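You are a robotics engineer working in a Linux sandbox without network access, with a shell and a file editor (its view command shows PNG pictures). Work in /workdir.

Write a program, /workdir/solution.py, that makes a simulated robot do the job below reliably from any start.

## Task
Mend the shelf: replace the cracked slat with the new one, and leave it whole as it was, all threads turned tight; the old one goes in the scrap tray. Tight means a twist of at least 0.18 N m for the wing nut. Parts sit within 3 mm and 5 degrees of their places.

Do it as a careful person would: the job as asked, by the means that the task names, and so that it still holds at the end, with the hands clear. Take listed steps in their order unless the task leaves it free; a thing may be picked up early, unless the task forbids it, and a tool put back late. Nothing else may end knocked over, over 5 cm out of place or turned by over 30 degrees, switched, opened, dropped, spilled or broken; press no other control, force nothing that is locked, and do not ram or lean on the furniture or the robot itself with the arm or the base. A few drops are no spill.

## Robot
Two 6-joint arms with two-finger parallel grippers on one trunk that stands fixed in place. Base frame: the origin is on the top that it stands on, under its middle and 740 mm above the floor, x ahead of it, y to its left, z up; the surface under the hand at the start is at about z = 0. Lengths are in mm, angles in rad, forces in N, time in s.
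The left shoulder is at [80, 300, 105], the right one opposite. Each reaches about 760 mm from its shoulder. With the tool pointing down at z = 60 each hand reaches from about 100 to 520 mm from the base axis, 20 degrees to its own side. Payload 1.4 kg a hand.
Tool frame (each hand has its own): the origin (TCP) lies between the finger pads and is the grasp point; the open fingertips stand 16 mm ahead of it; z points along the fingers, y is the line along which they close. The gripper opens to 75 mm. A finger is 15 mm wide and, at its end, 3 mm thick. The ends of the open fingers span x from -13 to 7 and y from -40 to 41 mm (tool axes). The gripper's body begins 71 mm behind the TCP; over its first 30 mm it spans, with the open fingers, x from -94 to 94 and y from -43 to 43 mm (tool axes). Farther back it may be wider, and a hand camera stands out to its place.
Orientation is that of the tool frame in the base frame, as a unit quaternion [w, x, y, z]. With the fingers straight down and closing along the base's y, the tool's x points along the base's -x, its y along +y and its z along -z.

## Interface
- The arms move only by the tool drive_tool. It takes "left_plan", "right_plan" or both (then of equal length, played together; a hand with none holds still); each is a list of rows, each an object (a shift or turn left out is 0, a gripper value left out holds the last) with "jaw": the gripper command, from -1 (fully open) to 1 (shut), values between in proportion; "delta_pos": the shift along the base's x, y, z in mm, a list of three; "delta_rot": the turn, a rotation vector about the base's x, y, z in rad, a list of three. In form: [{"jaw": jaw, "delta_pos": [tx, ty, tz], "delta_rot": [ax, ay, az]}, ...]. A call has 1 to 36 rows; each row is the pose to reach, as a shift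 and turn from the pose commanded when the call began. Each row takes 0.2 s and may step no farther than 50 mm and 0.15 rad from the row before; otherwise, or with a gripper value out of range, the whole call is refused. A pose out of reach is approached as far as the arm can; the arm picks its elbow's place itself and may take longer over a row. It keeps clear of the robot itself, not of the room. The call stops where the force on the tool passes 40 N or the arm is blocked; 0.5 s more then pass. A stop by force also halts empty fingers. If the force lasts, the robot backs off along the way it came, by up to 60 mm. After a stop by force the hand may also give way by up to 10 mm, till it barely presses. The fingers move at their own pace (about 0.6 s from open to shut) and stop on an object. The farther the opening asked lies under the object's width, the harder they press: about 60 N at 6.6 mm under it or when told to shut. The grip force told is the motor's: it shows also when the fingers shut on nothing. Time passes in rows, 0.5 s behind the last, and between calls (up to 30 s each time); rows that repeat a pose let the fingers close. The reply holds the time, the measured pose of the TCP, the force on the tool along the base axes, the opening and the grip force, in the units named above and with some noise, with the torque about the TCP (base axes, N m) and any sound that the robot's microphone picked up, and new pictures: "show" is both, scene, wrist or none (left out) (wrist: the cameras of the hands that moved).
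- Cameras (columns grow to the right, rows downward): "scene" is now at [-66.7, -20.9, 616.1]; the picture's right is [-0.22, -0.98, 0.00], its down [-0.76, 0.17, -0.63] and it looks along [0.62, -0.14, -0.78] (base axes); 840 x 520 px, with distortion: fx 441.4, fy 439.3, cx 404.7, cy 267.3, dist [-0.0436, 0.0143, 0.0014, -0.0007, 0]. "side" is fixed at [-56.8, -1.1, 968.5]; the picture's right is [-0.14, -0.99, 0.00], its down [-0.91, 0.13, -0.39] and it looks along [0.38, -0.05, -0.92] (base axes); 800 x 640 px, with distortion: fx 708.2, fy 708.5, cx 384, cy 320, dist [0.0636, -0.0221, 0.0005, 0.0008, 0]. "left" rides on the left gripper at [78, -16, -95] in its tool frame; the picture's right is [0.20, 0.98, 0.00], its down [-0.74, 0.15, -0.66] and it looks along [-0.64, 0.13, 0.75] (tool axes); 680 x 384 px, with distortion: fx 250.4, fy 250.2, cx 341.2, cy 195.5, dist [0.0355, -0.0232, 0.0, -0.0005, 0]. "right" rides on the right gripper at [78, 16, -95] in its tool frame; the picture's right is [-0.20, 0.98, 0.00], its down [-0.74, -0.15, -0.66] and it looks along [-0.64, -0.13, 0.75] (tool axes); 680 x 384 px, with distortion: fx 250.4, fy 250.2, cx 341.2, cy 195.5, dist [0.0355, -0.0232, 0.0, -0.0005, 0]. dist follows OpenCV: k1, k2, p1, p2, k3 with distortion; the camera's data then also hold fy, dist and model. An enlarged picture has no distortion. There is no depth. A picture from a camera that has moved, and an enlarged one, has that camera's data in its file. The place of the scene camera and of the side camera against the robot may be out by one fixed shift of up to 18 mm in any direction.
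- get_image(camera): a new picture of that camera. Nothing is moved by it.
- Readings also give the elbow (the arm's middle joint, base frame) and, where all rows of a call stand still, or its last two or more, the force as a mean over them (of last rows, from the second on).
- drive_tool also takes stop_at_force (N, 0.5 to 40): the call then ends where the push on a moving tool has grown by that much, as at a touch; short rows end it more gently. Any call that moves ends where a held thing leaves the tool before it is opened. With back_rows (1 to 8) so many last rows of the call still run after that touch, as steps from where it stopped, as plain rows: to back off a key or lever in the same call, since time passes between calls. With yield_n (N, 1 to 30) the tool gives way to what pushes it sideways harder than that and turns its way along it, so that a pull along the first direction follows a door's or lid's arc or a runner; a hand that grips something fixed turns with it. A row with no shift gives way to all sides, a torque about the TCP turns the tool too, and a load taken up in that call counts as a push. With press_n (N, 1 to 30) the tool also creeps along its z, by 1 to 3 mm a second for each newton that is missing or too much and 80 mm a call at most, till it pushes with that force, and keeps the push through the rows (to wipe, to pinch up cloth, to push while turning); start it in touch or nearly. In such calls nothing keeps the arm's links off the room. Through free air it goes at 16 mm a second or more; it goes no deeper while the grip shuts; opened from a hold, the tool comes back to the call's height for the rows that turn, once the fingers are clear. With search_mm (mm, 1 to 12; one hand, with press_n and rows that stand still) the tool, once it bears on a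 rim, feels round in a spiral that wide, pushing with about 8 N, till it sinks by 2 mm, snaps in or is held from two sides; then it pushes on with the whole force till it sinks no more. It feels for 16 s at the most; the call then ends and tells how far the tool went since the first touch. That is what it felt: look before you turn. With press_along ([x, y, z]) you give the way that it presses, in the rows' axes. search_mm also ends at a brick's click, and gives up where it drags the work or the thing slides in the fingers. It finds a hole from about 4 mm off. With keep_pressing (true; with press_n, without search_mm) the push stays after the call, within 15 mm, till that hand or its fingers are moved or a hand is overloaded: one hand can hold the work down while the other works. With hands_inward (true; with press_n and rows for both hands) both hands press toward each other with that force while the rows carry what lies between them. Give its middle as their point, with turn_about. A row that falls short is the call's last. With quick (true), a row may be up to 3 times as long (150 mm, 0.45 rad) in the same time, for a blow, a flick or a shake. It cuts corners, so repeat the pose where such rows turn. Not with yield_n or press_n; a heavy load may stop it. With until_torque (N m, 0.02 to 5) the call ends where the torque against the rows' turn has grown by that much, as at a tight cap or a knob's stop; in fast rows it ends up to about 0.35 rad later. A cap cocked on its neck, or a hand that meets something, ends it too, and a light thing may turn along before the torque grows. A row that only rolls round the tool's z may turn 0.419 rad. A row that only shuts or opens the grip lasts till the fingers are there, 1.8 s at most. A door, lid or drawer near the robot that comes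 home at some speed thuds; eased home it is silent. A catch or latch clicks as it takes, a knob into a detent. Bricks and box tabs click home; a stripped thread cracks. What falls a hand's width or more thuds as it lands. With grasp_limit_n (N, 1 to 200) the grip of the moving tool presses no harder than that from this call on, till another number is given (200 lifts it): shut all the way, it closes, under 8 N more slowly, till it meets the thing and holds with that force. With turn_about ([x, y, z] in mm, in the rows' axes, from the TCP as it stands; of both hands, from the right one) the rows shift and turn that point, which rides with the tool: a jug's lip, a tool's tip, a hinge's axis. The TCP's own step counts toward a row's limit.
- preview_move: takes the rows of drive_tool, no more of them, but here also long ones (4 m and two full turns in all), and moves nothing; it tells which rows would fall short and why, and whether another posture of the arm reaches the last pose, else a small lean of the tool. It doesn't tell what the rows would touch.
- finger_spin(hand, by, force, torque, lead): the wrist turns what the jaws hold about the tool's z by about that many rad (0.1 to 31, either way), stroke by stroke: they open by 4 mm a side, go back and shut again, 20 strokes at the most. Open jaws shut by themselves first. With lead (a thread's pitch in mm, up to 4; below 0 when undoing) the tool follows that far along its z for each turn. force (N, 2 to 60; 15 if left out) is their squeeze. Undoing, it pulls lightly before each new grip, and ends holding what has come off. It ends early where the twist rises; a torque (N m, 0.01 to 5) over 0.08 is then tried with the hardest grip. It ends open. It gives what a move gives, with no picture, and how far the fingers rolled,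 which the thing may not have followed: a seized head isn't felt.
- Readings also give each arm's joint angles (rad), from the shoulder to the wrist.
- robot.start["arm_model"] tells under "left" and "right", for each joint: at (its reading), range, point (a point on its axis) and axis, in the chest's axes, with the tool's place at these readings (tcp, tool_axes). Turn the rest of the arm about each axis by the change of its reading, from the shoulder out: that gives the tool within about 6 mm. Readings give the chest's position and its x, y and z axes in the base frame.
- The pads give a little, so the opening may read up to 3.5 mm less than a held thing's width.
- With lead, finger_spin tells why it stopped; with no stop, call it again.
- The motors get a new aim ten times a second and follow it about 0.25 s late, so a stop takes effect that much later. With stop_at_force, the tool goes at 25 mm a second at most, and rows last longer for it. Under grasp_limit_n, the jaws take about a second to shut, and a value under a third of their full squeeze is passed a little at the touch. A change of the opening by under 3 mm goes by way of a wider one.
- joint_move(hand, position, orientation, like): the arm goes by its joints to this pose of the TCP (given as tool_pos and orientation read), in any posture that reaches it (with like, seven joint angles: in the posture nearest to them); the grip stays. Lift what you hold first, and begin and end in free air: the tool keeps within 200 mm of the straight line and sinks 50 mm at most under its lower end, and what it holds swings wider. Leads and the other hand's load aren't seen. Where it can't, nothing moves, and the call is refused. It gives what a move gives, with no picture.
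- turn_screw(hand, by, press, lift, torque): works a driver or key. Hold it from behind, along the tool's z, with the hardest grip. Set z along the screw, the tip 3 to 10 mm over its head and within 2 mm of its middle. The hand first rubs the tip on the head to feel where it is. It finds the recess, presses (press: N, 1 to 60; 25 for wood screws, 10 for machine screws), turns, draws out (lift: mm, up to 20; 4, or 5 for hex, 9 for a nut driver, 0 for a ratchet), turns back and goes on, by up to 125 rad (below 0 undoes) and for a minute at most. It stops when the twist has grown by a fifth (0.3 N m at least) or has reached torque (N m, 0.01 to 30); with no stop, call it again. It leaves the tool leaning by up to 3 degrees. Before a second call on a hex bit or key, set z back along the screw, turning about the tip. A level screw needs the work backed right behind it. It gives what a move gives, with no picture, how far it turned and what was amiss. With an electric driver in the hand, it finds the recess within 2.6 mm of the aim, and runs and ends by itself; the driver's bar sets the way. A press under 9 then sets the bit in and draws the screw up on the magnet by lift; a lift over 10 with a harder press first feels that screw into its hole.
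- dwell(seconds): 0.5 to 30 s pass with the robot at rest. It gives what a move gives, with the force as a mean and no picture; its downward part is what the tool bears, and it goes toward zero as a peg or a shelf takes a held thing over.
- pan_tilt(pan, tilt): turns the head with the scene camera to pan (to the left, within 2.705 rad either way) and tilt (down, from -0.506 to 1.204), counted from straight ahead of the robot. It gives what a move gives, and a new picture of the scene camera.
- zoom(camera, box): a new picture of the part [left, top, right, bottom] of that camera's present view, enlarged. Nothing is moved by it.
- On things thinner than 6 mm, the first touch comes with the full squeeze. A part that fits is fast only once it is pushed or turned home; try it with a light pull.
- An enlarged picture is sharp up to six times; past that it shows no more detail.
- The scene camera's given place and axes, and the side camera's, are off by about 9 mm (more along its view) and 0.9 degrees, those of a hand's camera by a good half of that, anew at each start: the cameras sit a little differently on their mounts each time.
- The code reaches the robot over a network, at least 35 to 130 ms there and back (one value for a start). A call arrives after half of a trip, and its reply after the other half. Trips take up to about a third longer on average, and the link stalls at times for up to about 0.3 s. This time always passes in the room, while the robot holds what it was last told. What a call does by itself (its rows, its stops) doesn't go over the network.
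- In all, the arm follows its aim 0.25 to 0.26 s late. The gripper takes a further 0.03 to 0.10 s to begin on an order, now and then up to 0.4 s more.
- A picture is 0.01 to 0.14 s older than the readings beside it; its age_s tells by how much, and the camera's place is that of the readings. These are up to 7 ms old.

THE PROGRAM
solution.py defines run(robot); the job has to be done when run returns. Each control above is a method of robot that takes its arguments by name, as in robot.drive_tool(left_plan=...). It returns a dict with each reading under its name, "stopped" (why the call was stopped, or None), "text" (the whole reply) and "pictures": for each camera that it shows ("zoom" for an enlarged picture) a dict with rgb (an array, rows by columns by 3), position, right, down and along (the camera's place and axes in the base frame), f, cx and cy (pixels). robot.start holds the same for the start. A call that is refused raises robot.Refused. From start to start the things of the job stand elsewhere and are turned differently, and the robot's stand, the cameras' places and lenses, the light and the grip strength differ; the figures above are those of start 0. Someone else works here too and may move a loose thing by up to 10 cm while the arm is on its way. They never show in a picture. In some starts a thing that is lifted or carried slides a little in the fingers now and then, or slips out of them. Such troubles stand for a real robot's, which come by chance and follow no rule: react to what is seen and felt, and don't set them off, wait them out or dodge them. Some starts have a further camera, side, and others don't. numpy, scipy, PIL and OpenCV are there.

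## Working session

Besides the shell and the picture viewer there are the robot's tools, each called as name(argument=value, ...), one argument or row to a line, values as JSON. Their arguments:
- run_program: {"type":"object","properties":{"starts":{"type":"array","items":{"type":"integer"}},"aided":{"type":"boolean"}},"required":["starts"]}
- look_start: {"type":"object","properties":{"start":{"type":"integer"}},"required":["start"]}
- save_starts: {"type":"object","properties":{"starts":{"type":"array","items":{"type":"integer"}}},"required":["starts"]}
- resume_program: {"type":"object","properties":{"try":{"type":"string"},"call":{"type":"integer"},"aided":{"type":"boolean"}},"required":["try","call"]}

Start 0 reads:
time: 0.0
left_tool_pos: [396.5, 295.7, 115.0]
left_orientation: [-0.009, 0.0, 1.0, -0.003]
left_ft_force: [0.4, -0.4, 1.0]
left_wrist_torque: [-0.08, 0.03, 0.03]
left_finger_gap: 75.1
left_grasp_force: 0.1
left_joint angles: [0.007, 0.44, 0.0, 1.328, 1.391, 1.564, 0.009]
left_elbow: [191.9, 299.3, 344.4]
right_tool_pos: [398.2, -295.6, 120.3]
right_orientation: [-0.013, 0.0, 1.0, 0.003]
right_ft_force: [-0.8, 0.2, -0.4]
right_wrist_torque: [-0.01, -0.02, 0.05]
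right_finger_gap: 75.2
right_grasp_force: 0.0
right_joint angles: [0.009, 0.457, 0.0, 1.283, 1.426, 1.564, 0.009]
right_elbow: [198.3, -300.6, 341.5]
chest position: [0.1, 0.2, 105.1]
chest axes: [[1.0, 0.0, 0.0], [0.0, 1.0, 0.0], [0.0, 0.0, 1.0]]
head pan, tilt: [-0.22, 0.888]
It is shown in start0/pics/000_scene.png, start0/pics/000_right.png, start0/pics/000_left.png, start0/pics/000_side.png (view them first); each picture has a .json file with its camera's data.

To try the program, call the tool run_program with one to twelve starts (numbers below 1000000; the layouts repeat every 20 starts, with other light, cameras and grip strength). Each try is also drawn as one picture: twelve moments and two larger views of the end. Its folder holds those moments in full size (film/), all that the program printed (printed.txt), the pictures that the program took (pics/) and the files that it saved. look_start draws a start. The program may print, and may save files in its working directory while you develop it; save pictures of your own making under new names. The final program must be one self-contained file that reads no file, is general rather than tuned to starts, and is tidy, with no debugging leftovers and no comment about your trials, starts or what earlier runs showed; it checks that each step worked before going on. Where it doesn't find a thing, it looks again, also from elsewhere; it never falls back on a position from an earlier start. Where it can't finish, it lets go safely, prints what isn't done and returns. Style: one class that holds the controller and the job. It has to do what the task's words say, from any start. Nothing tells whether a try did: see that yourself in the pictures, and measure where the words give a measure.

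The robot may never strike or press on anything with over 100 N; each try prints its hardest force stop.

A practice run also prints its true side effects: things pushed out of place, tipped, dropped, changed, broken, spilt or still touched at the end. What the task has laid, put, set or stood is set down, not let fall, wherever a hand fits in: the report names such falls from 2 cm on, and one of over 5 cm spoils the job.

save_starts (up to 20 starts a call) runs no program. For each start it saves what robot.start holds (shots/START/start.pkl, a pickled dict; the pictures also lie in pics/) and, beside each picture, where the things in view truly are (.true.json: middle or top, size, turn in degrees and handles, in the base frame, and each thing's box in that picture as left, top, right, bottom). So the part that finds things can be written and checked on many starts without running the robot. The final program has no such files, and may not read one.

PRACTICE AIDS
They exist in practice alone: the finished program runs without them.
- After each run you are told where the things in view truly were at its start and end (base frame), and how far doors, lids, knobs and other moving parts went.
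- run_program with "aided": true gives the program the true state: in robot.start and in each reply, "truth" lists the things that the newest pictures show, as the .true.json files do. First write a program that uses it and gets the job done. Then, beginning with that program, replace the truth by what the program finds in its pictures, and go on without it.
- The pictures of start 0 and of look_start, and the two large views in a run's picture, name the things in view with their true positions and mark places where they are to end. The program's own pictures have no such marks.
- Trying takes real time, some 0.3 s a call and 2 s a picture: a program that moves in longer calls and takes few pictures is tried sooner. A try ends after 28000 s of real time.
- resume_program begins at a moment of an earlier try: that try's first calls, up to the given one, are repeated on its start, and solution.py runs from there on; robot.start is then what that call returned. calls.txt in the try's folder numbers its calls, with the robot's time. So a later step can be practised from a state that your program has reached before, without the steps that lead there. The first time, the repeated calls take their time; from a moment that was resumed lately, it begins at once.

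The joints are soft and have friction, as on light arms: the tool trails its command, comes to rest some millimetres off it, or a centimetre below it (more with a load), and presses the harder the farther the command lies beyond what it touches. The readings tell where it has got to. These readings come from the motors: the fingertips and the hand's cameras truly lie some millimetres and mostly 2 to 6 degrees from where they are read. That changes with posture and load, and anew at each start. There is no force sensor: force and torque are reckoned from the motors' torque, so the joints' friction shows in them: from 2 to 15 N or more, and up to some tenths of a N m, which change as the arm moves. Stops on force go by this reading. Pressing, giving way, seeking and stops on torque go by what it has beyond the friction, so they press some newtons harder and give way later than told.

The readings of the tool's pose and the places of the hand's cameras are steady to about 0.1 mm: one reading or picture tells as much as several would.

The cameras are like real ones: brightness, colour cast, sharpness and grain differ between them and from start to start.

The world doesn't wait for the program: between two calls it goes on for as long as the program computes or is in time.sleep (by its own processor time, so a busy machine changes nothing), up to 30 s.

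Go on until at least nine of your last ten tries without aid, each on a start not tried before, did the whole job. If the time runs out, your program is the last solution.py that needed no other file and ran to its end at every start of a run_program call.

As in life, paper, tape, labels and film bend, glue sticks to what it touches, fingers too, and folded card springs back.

```bash
cd /workdir; ls -laR . | head -50; cat start0/pics/*.json; nproc; free -g; python3 -V
```

```text
.:
total 16
drwxr-xr-x  4 agent agent 4096 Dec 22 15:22 .
drwxr-xr-x 22 root  root  4096 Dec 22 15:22 ..
drwxr-xr-x  2 agent agent 4096 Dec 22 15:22 pics
drwxr-xr-x  3 agent agent 4096 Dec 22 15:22 start0

./pics:
total 8
drwxr-xr-x 2 agent agent 4096 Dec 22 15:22 .
drwxr-xr-x 4 agent agent 4096 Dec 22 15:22 ..

./start0:
total 12
drwxr-xr-x 3 agent agent 4096 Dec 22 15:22 .
drwxr-xr-x 4 agent agent 4096 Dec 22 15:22 ..
drwxr-xr-x 2 agent agent 4096 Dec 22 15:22 pics

./start0/pics:
total 1772
drwxr-xr-x 2 agent agent   4096 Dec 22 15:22 .
drwxr-xr-x 3 agent agent   4096 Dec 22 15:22 ..
-rw-r--r-- 1 agent agent    270 Jan  1  1970 000_left.json
-rw-r--r-- 1 agent agent 292964 Jan  1  1970 000_left.png
-rw-r--r-- 1 agent agent    272 Jan  1  1970 000_right.json
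-rw-r--r-- 1 agent agent 297364 Jan  1  1970 000_right.png
-rw-r--r-- 1 agent agent    274 Jan  1  1970 000_scene.json
-rw-r--r-- 1 agent agent 551576 Jan  1  1970 000_scene.png
-rw-r--r-- 1 agent agent    272 Jan  1  1970 000_side.json
-rw-r--r-- 1 agent agent 639925 Jan  1  1970 000_side.png
{"position": [319.1, 279.2, 211.1], "right": [-0.2032, 0.9792, -0.0042], "down": [0.7478, 0.158, 0.6447], "along": [0.632, 0.1279, -0.7644], "f": 250.4, "cx": 341.2, "cy": 195.5, "fy": 250.2, "dist": [0.0355, -0.0232, 0.0, -0.0005, 0], "model": "radial", "age_s": 0.022}{"position": [322.6, -278.7, 217.8], "right": [0.204, 0.9789, 0.0022], "down": [0.7532, -0.1584, 0.6385], "along": [0.6253, -0.1286, -0.7696], "f": 250.4, "cx": 341.2, "cy": 195.5, "fy": 250.2, "dist": [0.0355, -0.0232, 0.0, -0.0005, 0], "model": "radial", "age_s": 0.035}{"position": [-66.7, -20.9, 616.1], "right": [-0.2181, -0.9759, 0.0], "down": [-0.757, 0.1692, -0.6311], "along": [0.6159, -0.1376, -0.7757], "f": 441.4, "cx": 404.7, "cy": 267.3, "fy": 439.3, "dist": [-0.0436, 0.0143, 0.0014, -0.0007, 0], "model": "radial", "age_s": 0.036}{"position": [-56.8, -1.1, 968.5], "right": [-0.1363, -0.9907, 0.0], "down": [-0.914, 0.1258, -0.3857], "along": [0.3821, -0.0526, -0.9226], "f": 708.2, "cx": 384.0, "cy": 320.0, "fy": 708.5, "dist": [0.0636, -0.0221, 0.0005, 0.0008, 0], "model": "radial", "age_s": 0.027}2
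               total        used        free      shared  buff/cache   available
Mem:               3           0           3           0           0           3
Swap:              0           0           0
Python 3.13.15
```

View /workdir/start0/pics/000_scene.png

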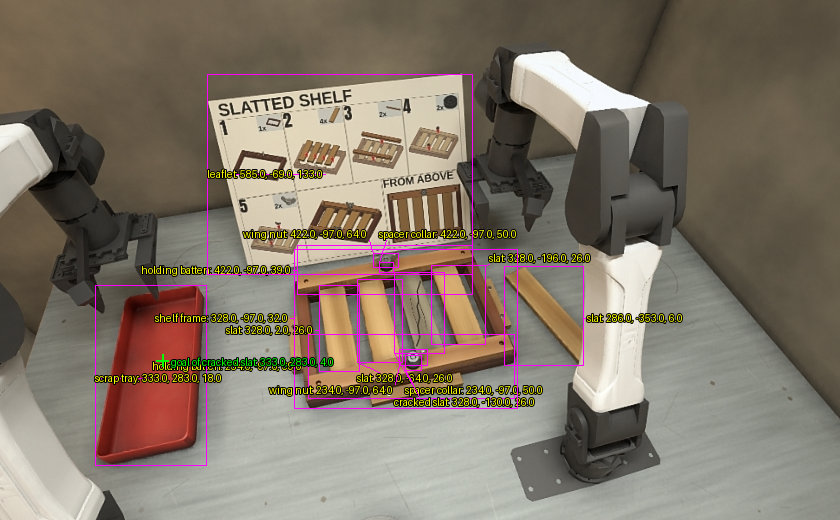

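View /workdir/start0/pics/000_side.png

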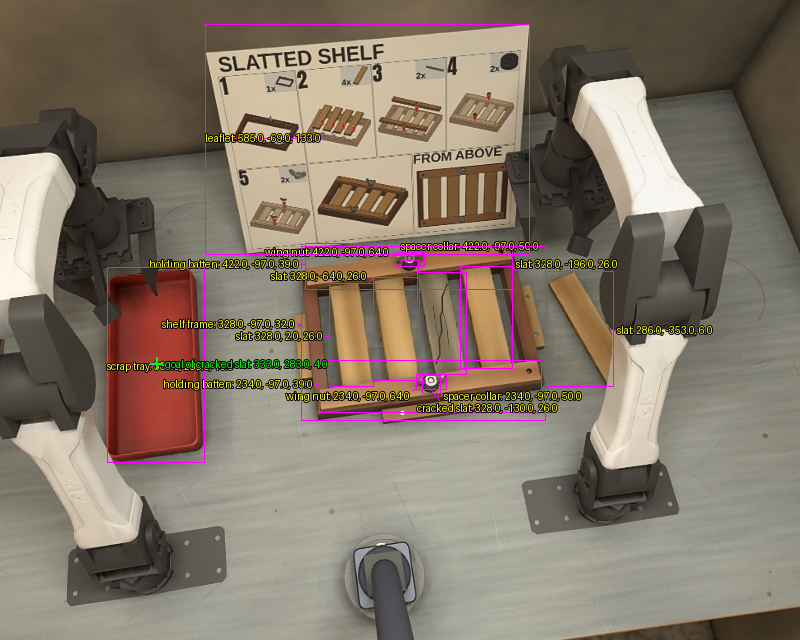

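View /workdir/start0/pics/000_left.png

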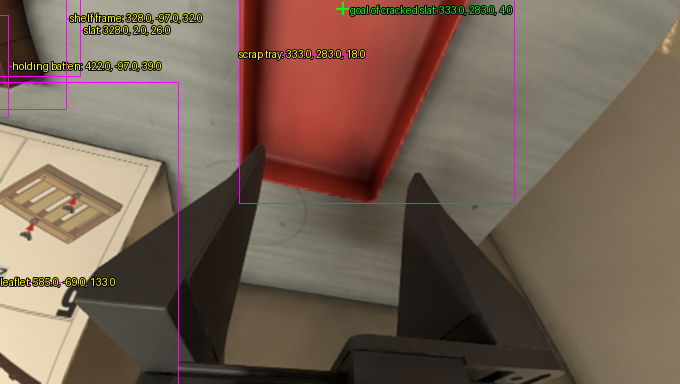

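View /workdir/start0/pics/000_right.png

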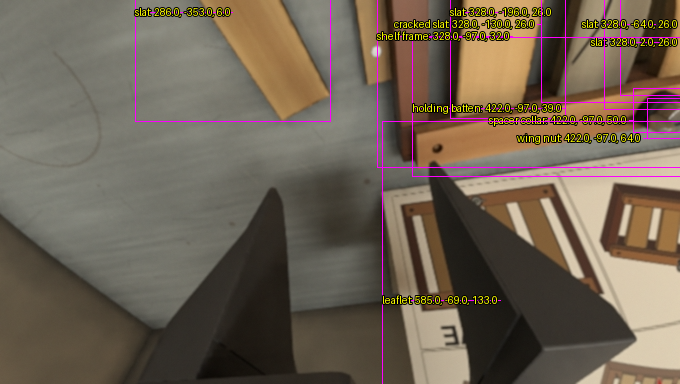

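save_starts(
  starts=[0,1,2,3,4,5,6,7,8,9,10,11,12,13,14,15,16,17,18,19],
)

```text
shots/0: start.pkl, pics/000_scene.true.json, pics/000_right.true.json, pics/000_left.true.json, pics/000_side.true.json
shots/1: start.pkl, pics/000_scene.true.json, pics/000_right.true.json, pics/000_left.true.json, pics/000_side.true.json
shots/2: start.pkl, pics/000_scene.true.json, pics/000_right.true.json, pics/000_left.true.json, pics/000_side.true.json
shots/3: start.pkl, pics/000_scene.true.json, pics/000_right.true.json, pics/000_left.true.json, pics/000_side.true.json
shots/4: start.pkl, pics/000_scene.true.json, pics/000_right.true.json, pics/000_left.true.json, pics/000_side.true.json
shots/5: start.pkl, pics/000_scene.true.json, pics/000_right.true.json, pics/000_left.true.json, pics/000_side.true.json
shots/6: start.pkl, pics/000_scene.true.json, pics/000_right.true.json, pics/000_left.true.json, pics/000_side.true.json
shots/7: start.pkl, pics/000_scene.true.json, pics/000_right.true.json, pics/000_left.true.json, pics/000_side.true.json
shots/8: start.pkl, pics/000_scene.true.json, pics/000_right.true.json, pics/000_left.true.json, pics/000_side.true.json
shots/9: start.pkl, pics/000_scene.true.json, pics/000_right.true.json, pics/000_left.true.json, pics/000_side.true.json
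shots/10: start.pkl, pics/000_scene.true.json, pics/000_right.true.json, pics/000_left.true.json, pics/000_side.true.json
shots/11: start.pkl, pics/000_scene.true.json, pics/000_right.true.json, pics/000_left.true.json, pics/000_side.true.json
shots/12: start.pkl, pics/000_scene.true.json, pics/000_right.true.json, pics/000_left.true.json, pics/000_side.true.json
shots/13: start.pkl, pics/000_scene.true.json, pics/000_right.true.json, pics/000_left.true.json, pics/000_side.true.json
shots/14: start.pkl, pics/000_scene.true.json, pics/000_right.true.json, pics/000_left.true.json, pics/000_side.true.json
shots/15: start.pkl, pics/000_scene.true.json, pics/000_right.true.json, pics/000_left.true.json, pics/000_side.true.json
shots/16: start.pkl, pics/000_scene.true.json, pics/000_right.true.json, pics/000_left.true.json, pics/000_side.true.json
shots/17: start.pkl, pics/000_scene.true.json, pics/000_right.true.json, pics/000_left.true.json, pics/000_side.true.json
shots/18: start.pkl, pics/000_scene.true.json, pics/000_right.true.json, pics/000_left.true.json, pics/000_side.true.json
shots/19: start.pkl, pics/000_scene.true.json, pics/000_right.true.json, pics/000_left.true.json, pics/000_side.true.json
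```

```bash
cd /workdir; ls shots/0 shots/0/pics; cat shots/0/pics/000_scene.true.json; echo; python3 -c "
import pickle
d=pickle.load(open('shots/0/start.pkl','rb'))
for k,v in d.items():
    if k=='pictures':
        for c,p in v.items(): print(c,{a:(b.shape if a=='rgb' else b) for a,b in p.items()})
    else: print(k,':',v)
"; pip list 2>/dev/null
```

```text
shots/0:
pics
start.pkl

shots/0/pics:
000_left.json
000_left.png
000_left.true.json
000_right.json
000_right.png
000_right.true.json
000_scene.json
000_scene.png
000_scene.true.json
000_side.json
000_side.png
000_side.true.json
{"time_s": 0.0, "things": [{"name": "slat", "centre": [328.0, 2.0, 26.0], "size": [44.0, 207.0, 12.0], "yaw": -90.0, "tilt": 0, "foot_top_z": [20.0, 32.0], "box": [319, 285, 359, 371]}, {"name": "slat", "centre": [328.0, -64.0, 26.0], "size": [44.0, 207.0, 12.0], "yaw": -90.0, "tilt": 0, "foot_top_z": [20.0, 32.0], "box": [357, 279, 402, 362]}, {"name": "slat", "centre": [286.0, -353.0, 6.0], "size": [44.0, 207.0, 12.0], "yaw": 105.0, "tilt": 0, "foot_top_z": [0.0, 12.0], "box": [504, 266, 583, 365]}, {"name": "slat", "centre": [328.0, -196.0, 26.0], "size": [44.0, 207.0, 12.0], "yaw": -90.0, "tilt": 0, "foot_top_z": [20.0, 32.0], "box": [431, 265, 485, 344]}, {"name": "holding batten", "centre": [234.0, -97.0, 39.0], "size": [304.0, 28.0, 14.0], "yaw": -90.0, "tilt": 0, "foot_top_z": [32.0, 46.0], "box": [308, 334, 514, 398]}, {"name": "spacer collar", "centre": [234.0, -97.0, 50.0], "size": [24.0, 24.0, 8.0], "yaw": -90.0, "tilt": 0, "foot_top_z": [46.0, 54.0], "box": [405, 355, 421, 370]}, {"name": "holding batten", "centre": [422.0, -97.0, 39.0], "size": [304.0, 28.0, 14.0], "yaw": -90.0, "tilt": 0, "foot_top_z": [32.0, 46.0], "box": [297, 245, 472, 294]}, {"name": "spacer collar",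 "centre": [422.0, -97.0, 50.0], "size": [24.0, 24.0, 8.0], "yaw": -90.0, "tilt": 0, "foot_top_z": [46.0, 54.0], "box": [379, 262, 393, 272]}, {"name": "wing nut", "centre": [234.0, -97.0, 64.0], "size": [41.0, 17.0, 21.0], "yaw": -90.0, "tilt": 0, "foot_top_z": [54.0, 75.0], "box": [399, 349, 427, 365]}, {"name": "wing nut", "centre": [422.0, -97.0, 64.0], "size": [41.0, 17.0, 21.0], "yaw": -90.0, "tilt": 0, "foot_top_z": [54.0, 75.0], "box": [373, 253, 398, 267]}, {"name": "cracked slat", "centre": [328.0, -130.0, 26.0], "size": [44.0, 207.0, 12.0], "yaw": -90.0, "tilt": 0, "foot_top_z": [20.0, 32.0], "box": [394, 272, 444, 353]}, {"name": "scrap", "top": [333.0, 283.0, 4.0], "size": [114.0, 264.0], "yaw": -90.0}, {"name": "scrap tray", "centre": [333.0, 283.0, 18.0], "size": [120.0, 270.0, 35.0], "yaw": -90.0, "tilt": 0, "foot_top_z": [0.0, 35.0], "box": [95, 285, 206, 465]}, {"name": "shelf frame", "centre": [328.0, -97.0, 32.0], "size": [320.0, 220.0, 63.0], "yaw": -90.0, "tilt": 0, "foot_top_z": [0.0, 63.0], "box": [294, 249, 517, 408]}, {"name": "leaflet", "centre": [585.0, -69.0, 133.0], "size": [420.0, 193.0, 265.0], "yaw": -92.0, "tilt": 0, "foot_top_z": [0.0, 265.0], "box": [207, 74, 472, 274]}]}
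stopped : None
text : time: 0.0
left_tool_pos: [396.5, 295.7, 115.0]
left_orientation: [-0.009, 0.0, 1.0, -0.003]
left_ft_force: [0.4, -0.4, 1.0]
left_wrist_torque: [-0.08, 0.03, 0.03]
left_finger_gap: 75.1
left_grasp_force: 0.1
left_joint angles: [0.007, 0.44, 0.0, 1.328, 1.391, 1.564, 0.009]
left_elbow: [191.9, 299.3, 344.4]
right_tool_pos: [398.2, -295.6, 120.3]
right_orientation: [-0.013, 0.0, 1.0, 0.003]
right_ft_force: [-0.8, 0.2, -0.4]
right_wrist_torque: [-0.01, -0.02, 0.05]
right_finger_gap: 75.2
right_grasp_force: 0.0
right_joint angles: [0.009, 0.457, 0.0, 1.283, 1.426, 1.564, 0.009]
right_elbow: [198.3, -300.6, 341.5]
chest position: [0.1, 0.2, 105.1]
chest axes: [[1.0, 0.0, 0.0], [0.0, 1.0, 0.0], [0.0, 0.0, 1.0]]
head pan, tilt: [-0.22, 0.888]
time : 0.0
left_tool_pos : [396.5, 295.7, 115.0]
left_orientation : [-0.009, 0.0, 1.0, -0.003]
left_ft_force : [0.4, -0.4, 1.0]
left_wrist_torque : [-0.08, 0.03, 0.03]
left_finger_gap : 75.1
left_grasp_force : 0.1
left_joint angles : [0.007, 0.44, 0.0, 1.328, 1.391, 1.564, 0.009]
left_elbow : [191.9, 299.3, 344.4]
right_tool_pos : [398.2, -295.6, 120.3]
right_orientation : [-0.013, 0.0, 1.0, 0.003]
right_ft_force : [-0.8, 0.2, -0.4]
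right_wrist_torque : [-0.01, -0.02, 0.05]
right_finger_gap : 75.2
right_grasp_force : 0.0
right_joint angles : [0.009, 0.457, 0.0, 1.283, 1.426, 1.564, 0.009]
right_elbow : [198.3, -300.6, 341.5]
chest position : [0.1, 0.2, 105.1]
chest axes : [[1.0, 0.0, 0.0], [0.0, 1.0, 0.0], [0.0, 0.0, 1.0]]
head pan, tilt : [-0.22, 0.888]
scene {'position': array([-66.7, -20.9, 616.1]), 'right': array([-0.2181, -0.9759,  0.    ]), 'down': array([-0.757 ,  0.1692, -0.6311]), 'along': array([ 0.6159, -0.1376, -0.7757]), 'f': 441.4, 'cx': 404.7, 'cy': 267.3, 'fy': 439.3, 'dist': array([-0.0436,  0.0143,  0.0014, -0.0007,  0.    ]), 'model': 'radial', 'age_s': 0.036, 'rgb': (520, 840, 3)}
right {'position': array([ 322.6, -278.7,  217.8]), 'right': array([0.204 , 0.9789, 0.0022]), 'down': array([ 0.7532, -0.1584,  0.6385]), 'along': array([ 0.6253, -0.1286, -0.7696]), 'f': 250.4, 'cx': 341.2, 'cy': 195.5, 'fy': 250.2, 'dist': array([ 0.0355, -0.0232,  0.    , -0.0005,  0.    ]), 'model': 'radial', 'age_s': 0.035, 'rgb': (384, 680, 3)}
left {'position': array([319.1, 279.2, 211.1]), 'right': array([-0.2032,  0.9792, -0.0042]), 'down': array([0.7478, 0.158 , 0.6447]), 'along': array([ 0.632 ,  0.1279, -0.7644]), 'f': 250.4, 'cx': 341.2, 'cy': 195.5, 'fy': 250.2, 'dist': array([ 0.0355, -0.0232,  0.    , -0.0005,  0.    ]), 'model': 'radial', 'age_s': 0.022, 'rgb': (384, 680, 3)}
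side {'position': array([-56.8,  -1.1, 968.5]), 'right': array([-0.1363, -0.9907,  0.    ]), 'down': array([-0.914 ,  0.1258, -0.3857]), 'along': array([ 0.3821, -0.0526, -0.9226]), 'f': 708.2, 'cx': 384.0, 'cy': 320.0, 'fy': 708.5, 'dist': array([ 0.0636, -0.0221,  0.0005,  0.0008,  0.    ]), 'model': 'radial', 'age_s': 0.027, 'rgb': (640, 800, 3)}
arm_model : {'left': {'at': [0.00768, 0.44052, 0.0, 1.32767, 1.39033, 1.56312, 0.0082], 'range': [[-2.58309, 3.01942], [-1.53589, 2.05949], [0.0, 0.0], [0.03491, 3.05433], [-1.53589, 1.53589], [0.03491, 3.10669], [-2.05949, 2.05949]], 'point': [[60.0, 300.0, -40.9], [80.0, 299.8, 0.0], [80.0, 299.8, 0.0], [192.6, 298.9, 238.8], [444.6, 297.0, 249.6], [482.8, 296.7, 175.0], [442.7, 296.8, 140.3]], 'axis': [[0.0, 0.0, -1.0], [0.0077, 1.0, 0.0], [0.0, 0.0, 0.0], [0.0077, 1.0, 0.0], [0.0077, 1.0, 0.0], [0.9998, -0.0077, -0.0169], [0.0169, 0.0076, 0.9998]], 'slides': [False, False, False, False, False, False, False], 'tcp': [396.5, 295.7, 10.1], 'tool_axes': [[-0.9999, -0.0005, 0.0169], [-0.0007, 1.0, -0.0076], [-0.0169, -0.0076, -0.9998]]}, 'right': {'at': [0.0082, 0.4578, 0.0, 1.28299, 1.42611, 1.56382, 0.0089], 'range': [[-2.58309, 3.01942], [-1.53589, 2.05949], [0.0, 0.0], [0.03491, 3.05433], [-1.53589, 1.53589], [0.03491, 3.10669], [-2.05949, 2.05949]], 'point': [[60.0, -300.0, -40.9], [80.0, -299.8, 0.0], [80.0, -299.8, 0.0], [196.7, -298.8, 236.8], [448.3, -296.8, 254.5], [485.9, -296.5, 179.5], [445.5, -296.6, 145.2]], 'axis': [[0.0, 0.0, 1.0], [-0.0082, 1.0, 0.0], [0.0, 0.0, 0.0], [-0.0082, 1.0, 0.0], [-0.0082, 1.0, 0.0], [-0.9996, -0.0082, 0.0254], [-0.0255, 0.0067, -0.9997]], 'slides': [False, False, False, False, False, False, False], 'tcp': [398.2, -295.7, 15.4], 'tool_axes': [[-0.9997, 0.0007, 0.0255], [0.0009, 1.0,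 0.0067], [-0.0255, 0.0067, -0.9997]]}}
```

```bash
cd /workdir; mkdir -p dev; cat > dev/mont.py <<'E'
import pickle,cv2,numpy as np
for g in range(4):
    ims=[]
    for s in range(g*6,min(20,g*6+6)):
        d=pickle.load(open(f'shots/{s}/start.pkl','rb'))
        im=d['pictures']['scene']['rgb'][:,:,::-1].copy()
        im=cv2.resize(im,(840,520))
        cv2.putText(im,f"{s} {list(d['pictures'])}",(10,30),0,0.8,(0,255,255),2)
        ims.append(im)
    while len(ims)<6: ims.append(ims[0]*0)
    cv2.imwrite(f'dev/m{g}.png',np.vstack([np.hstack(ims[i:i+2]) for i in (0,2,4)]))
E
python3 dev/mont.py
```

```text
(no output)
```

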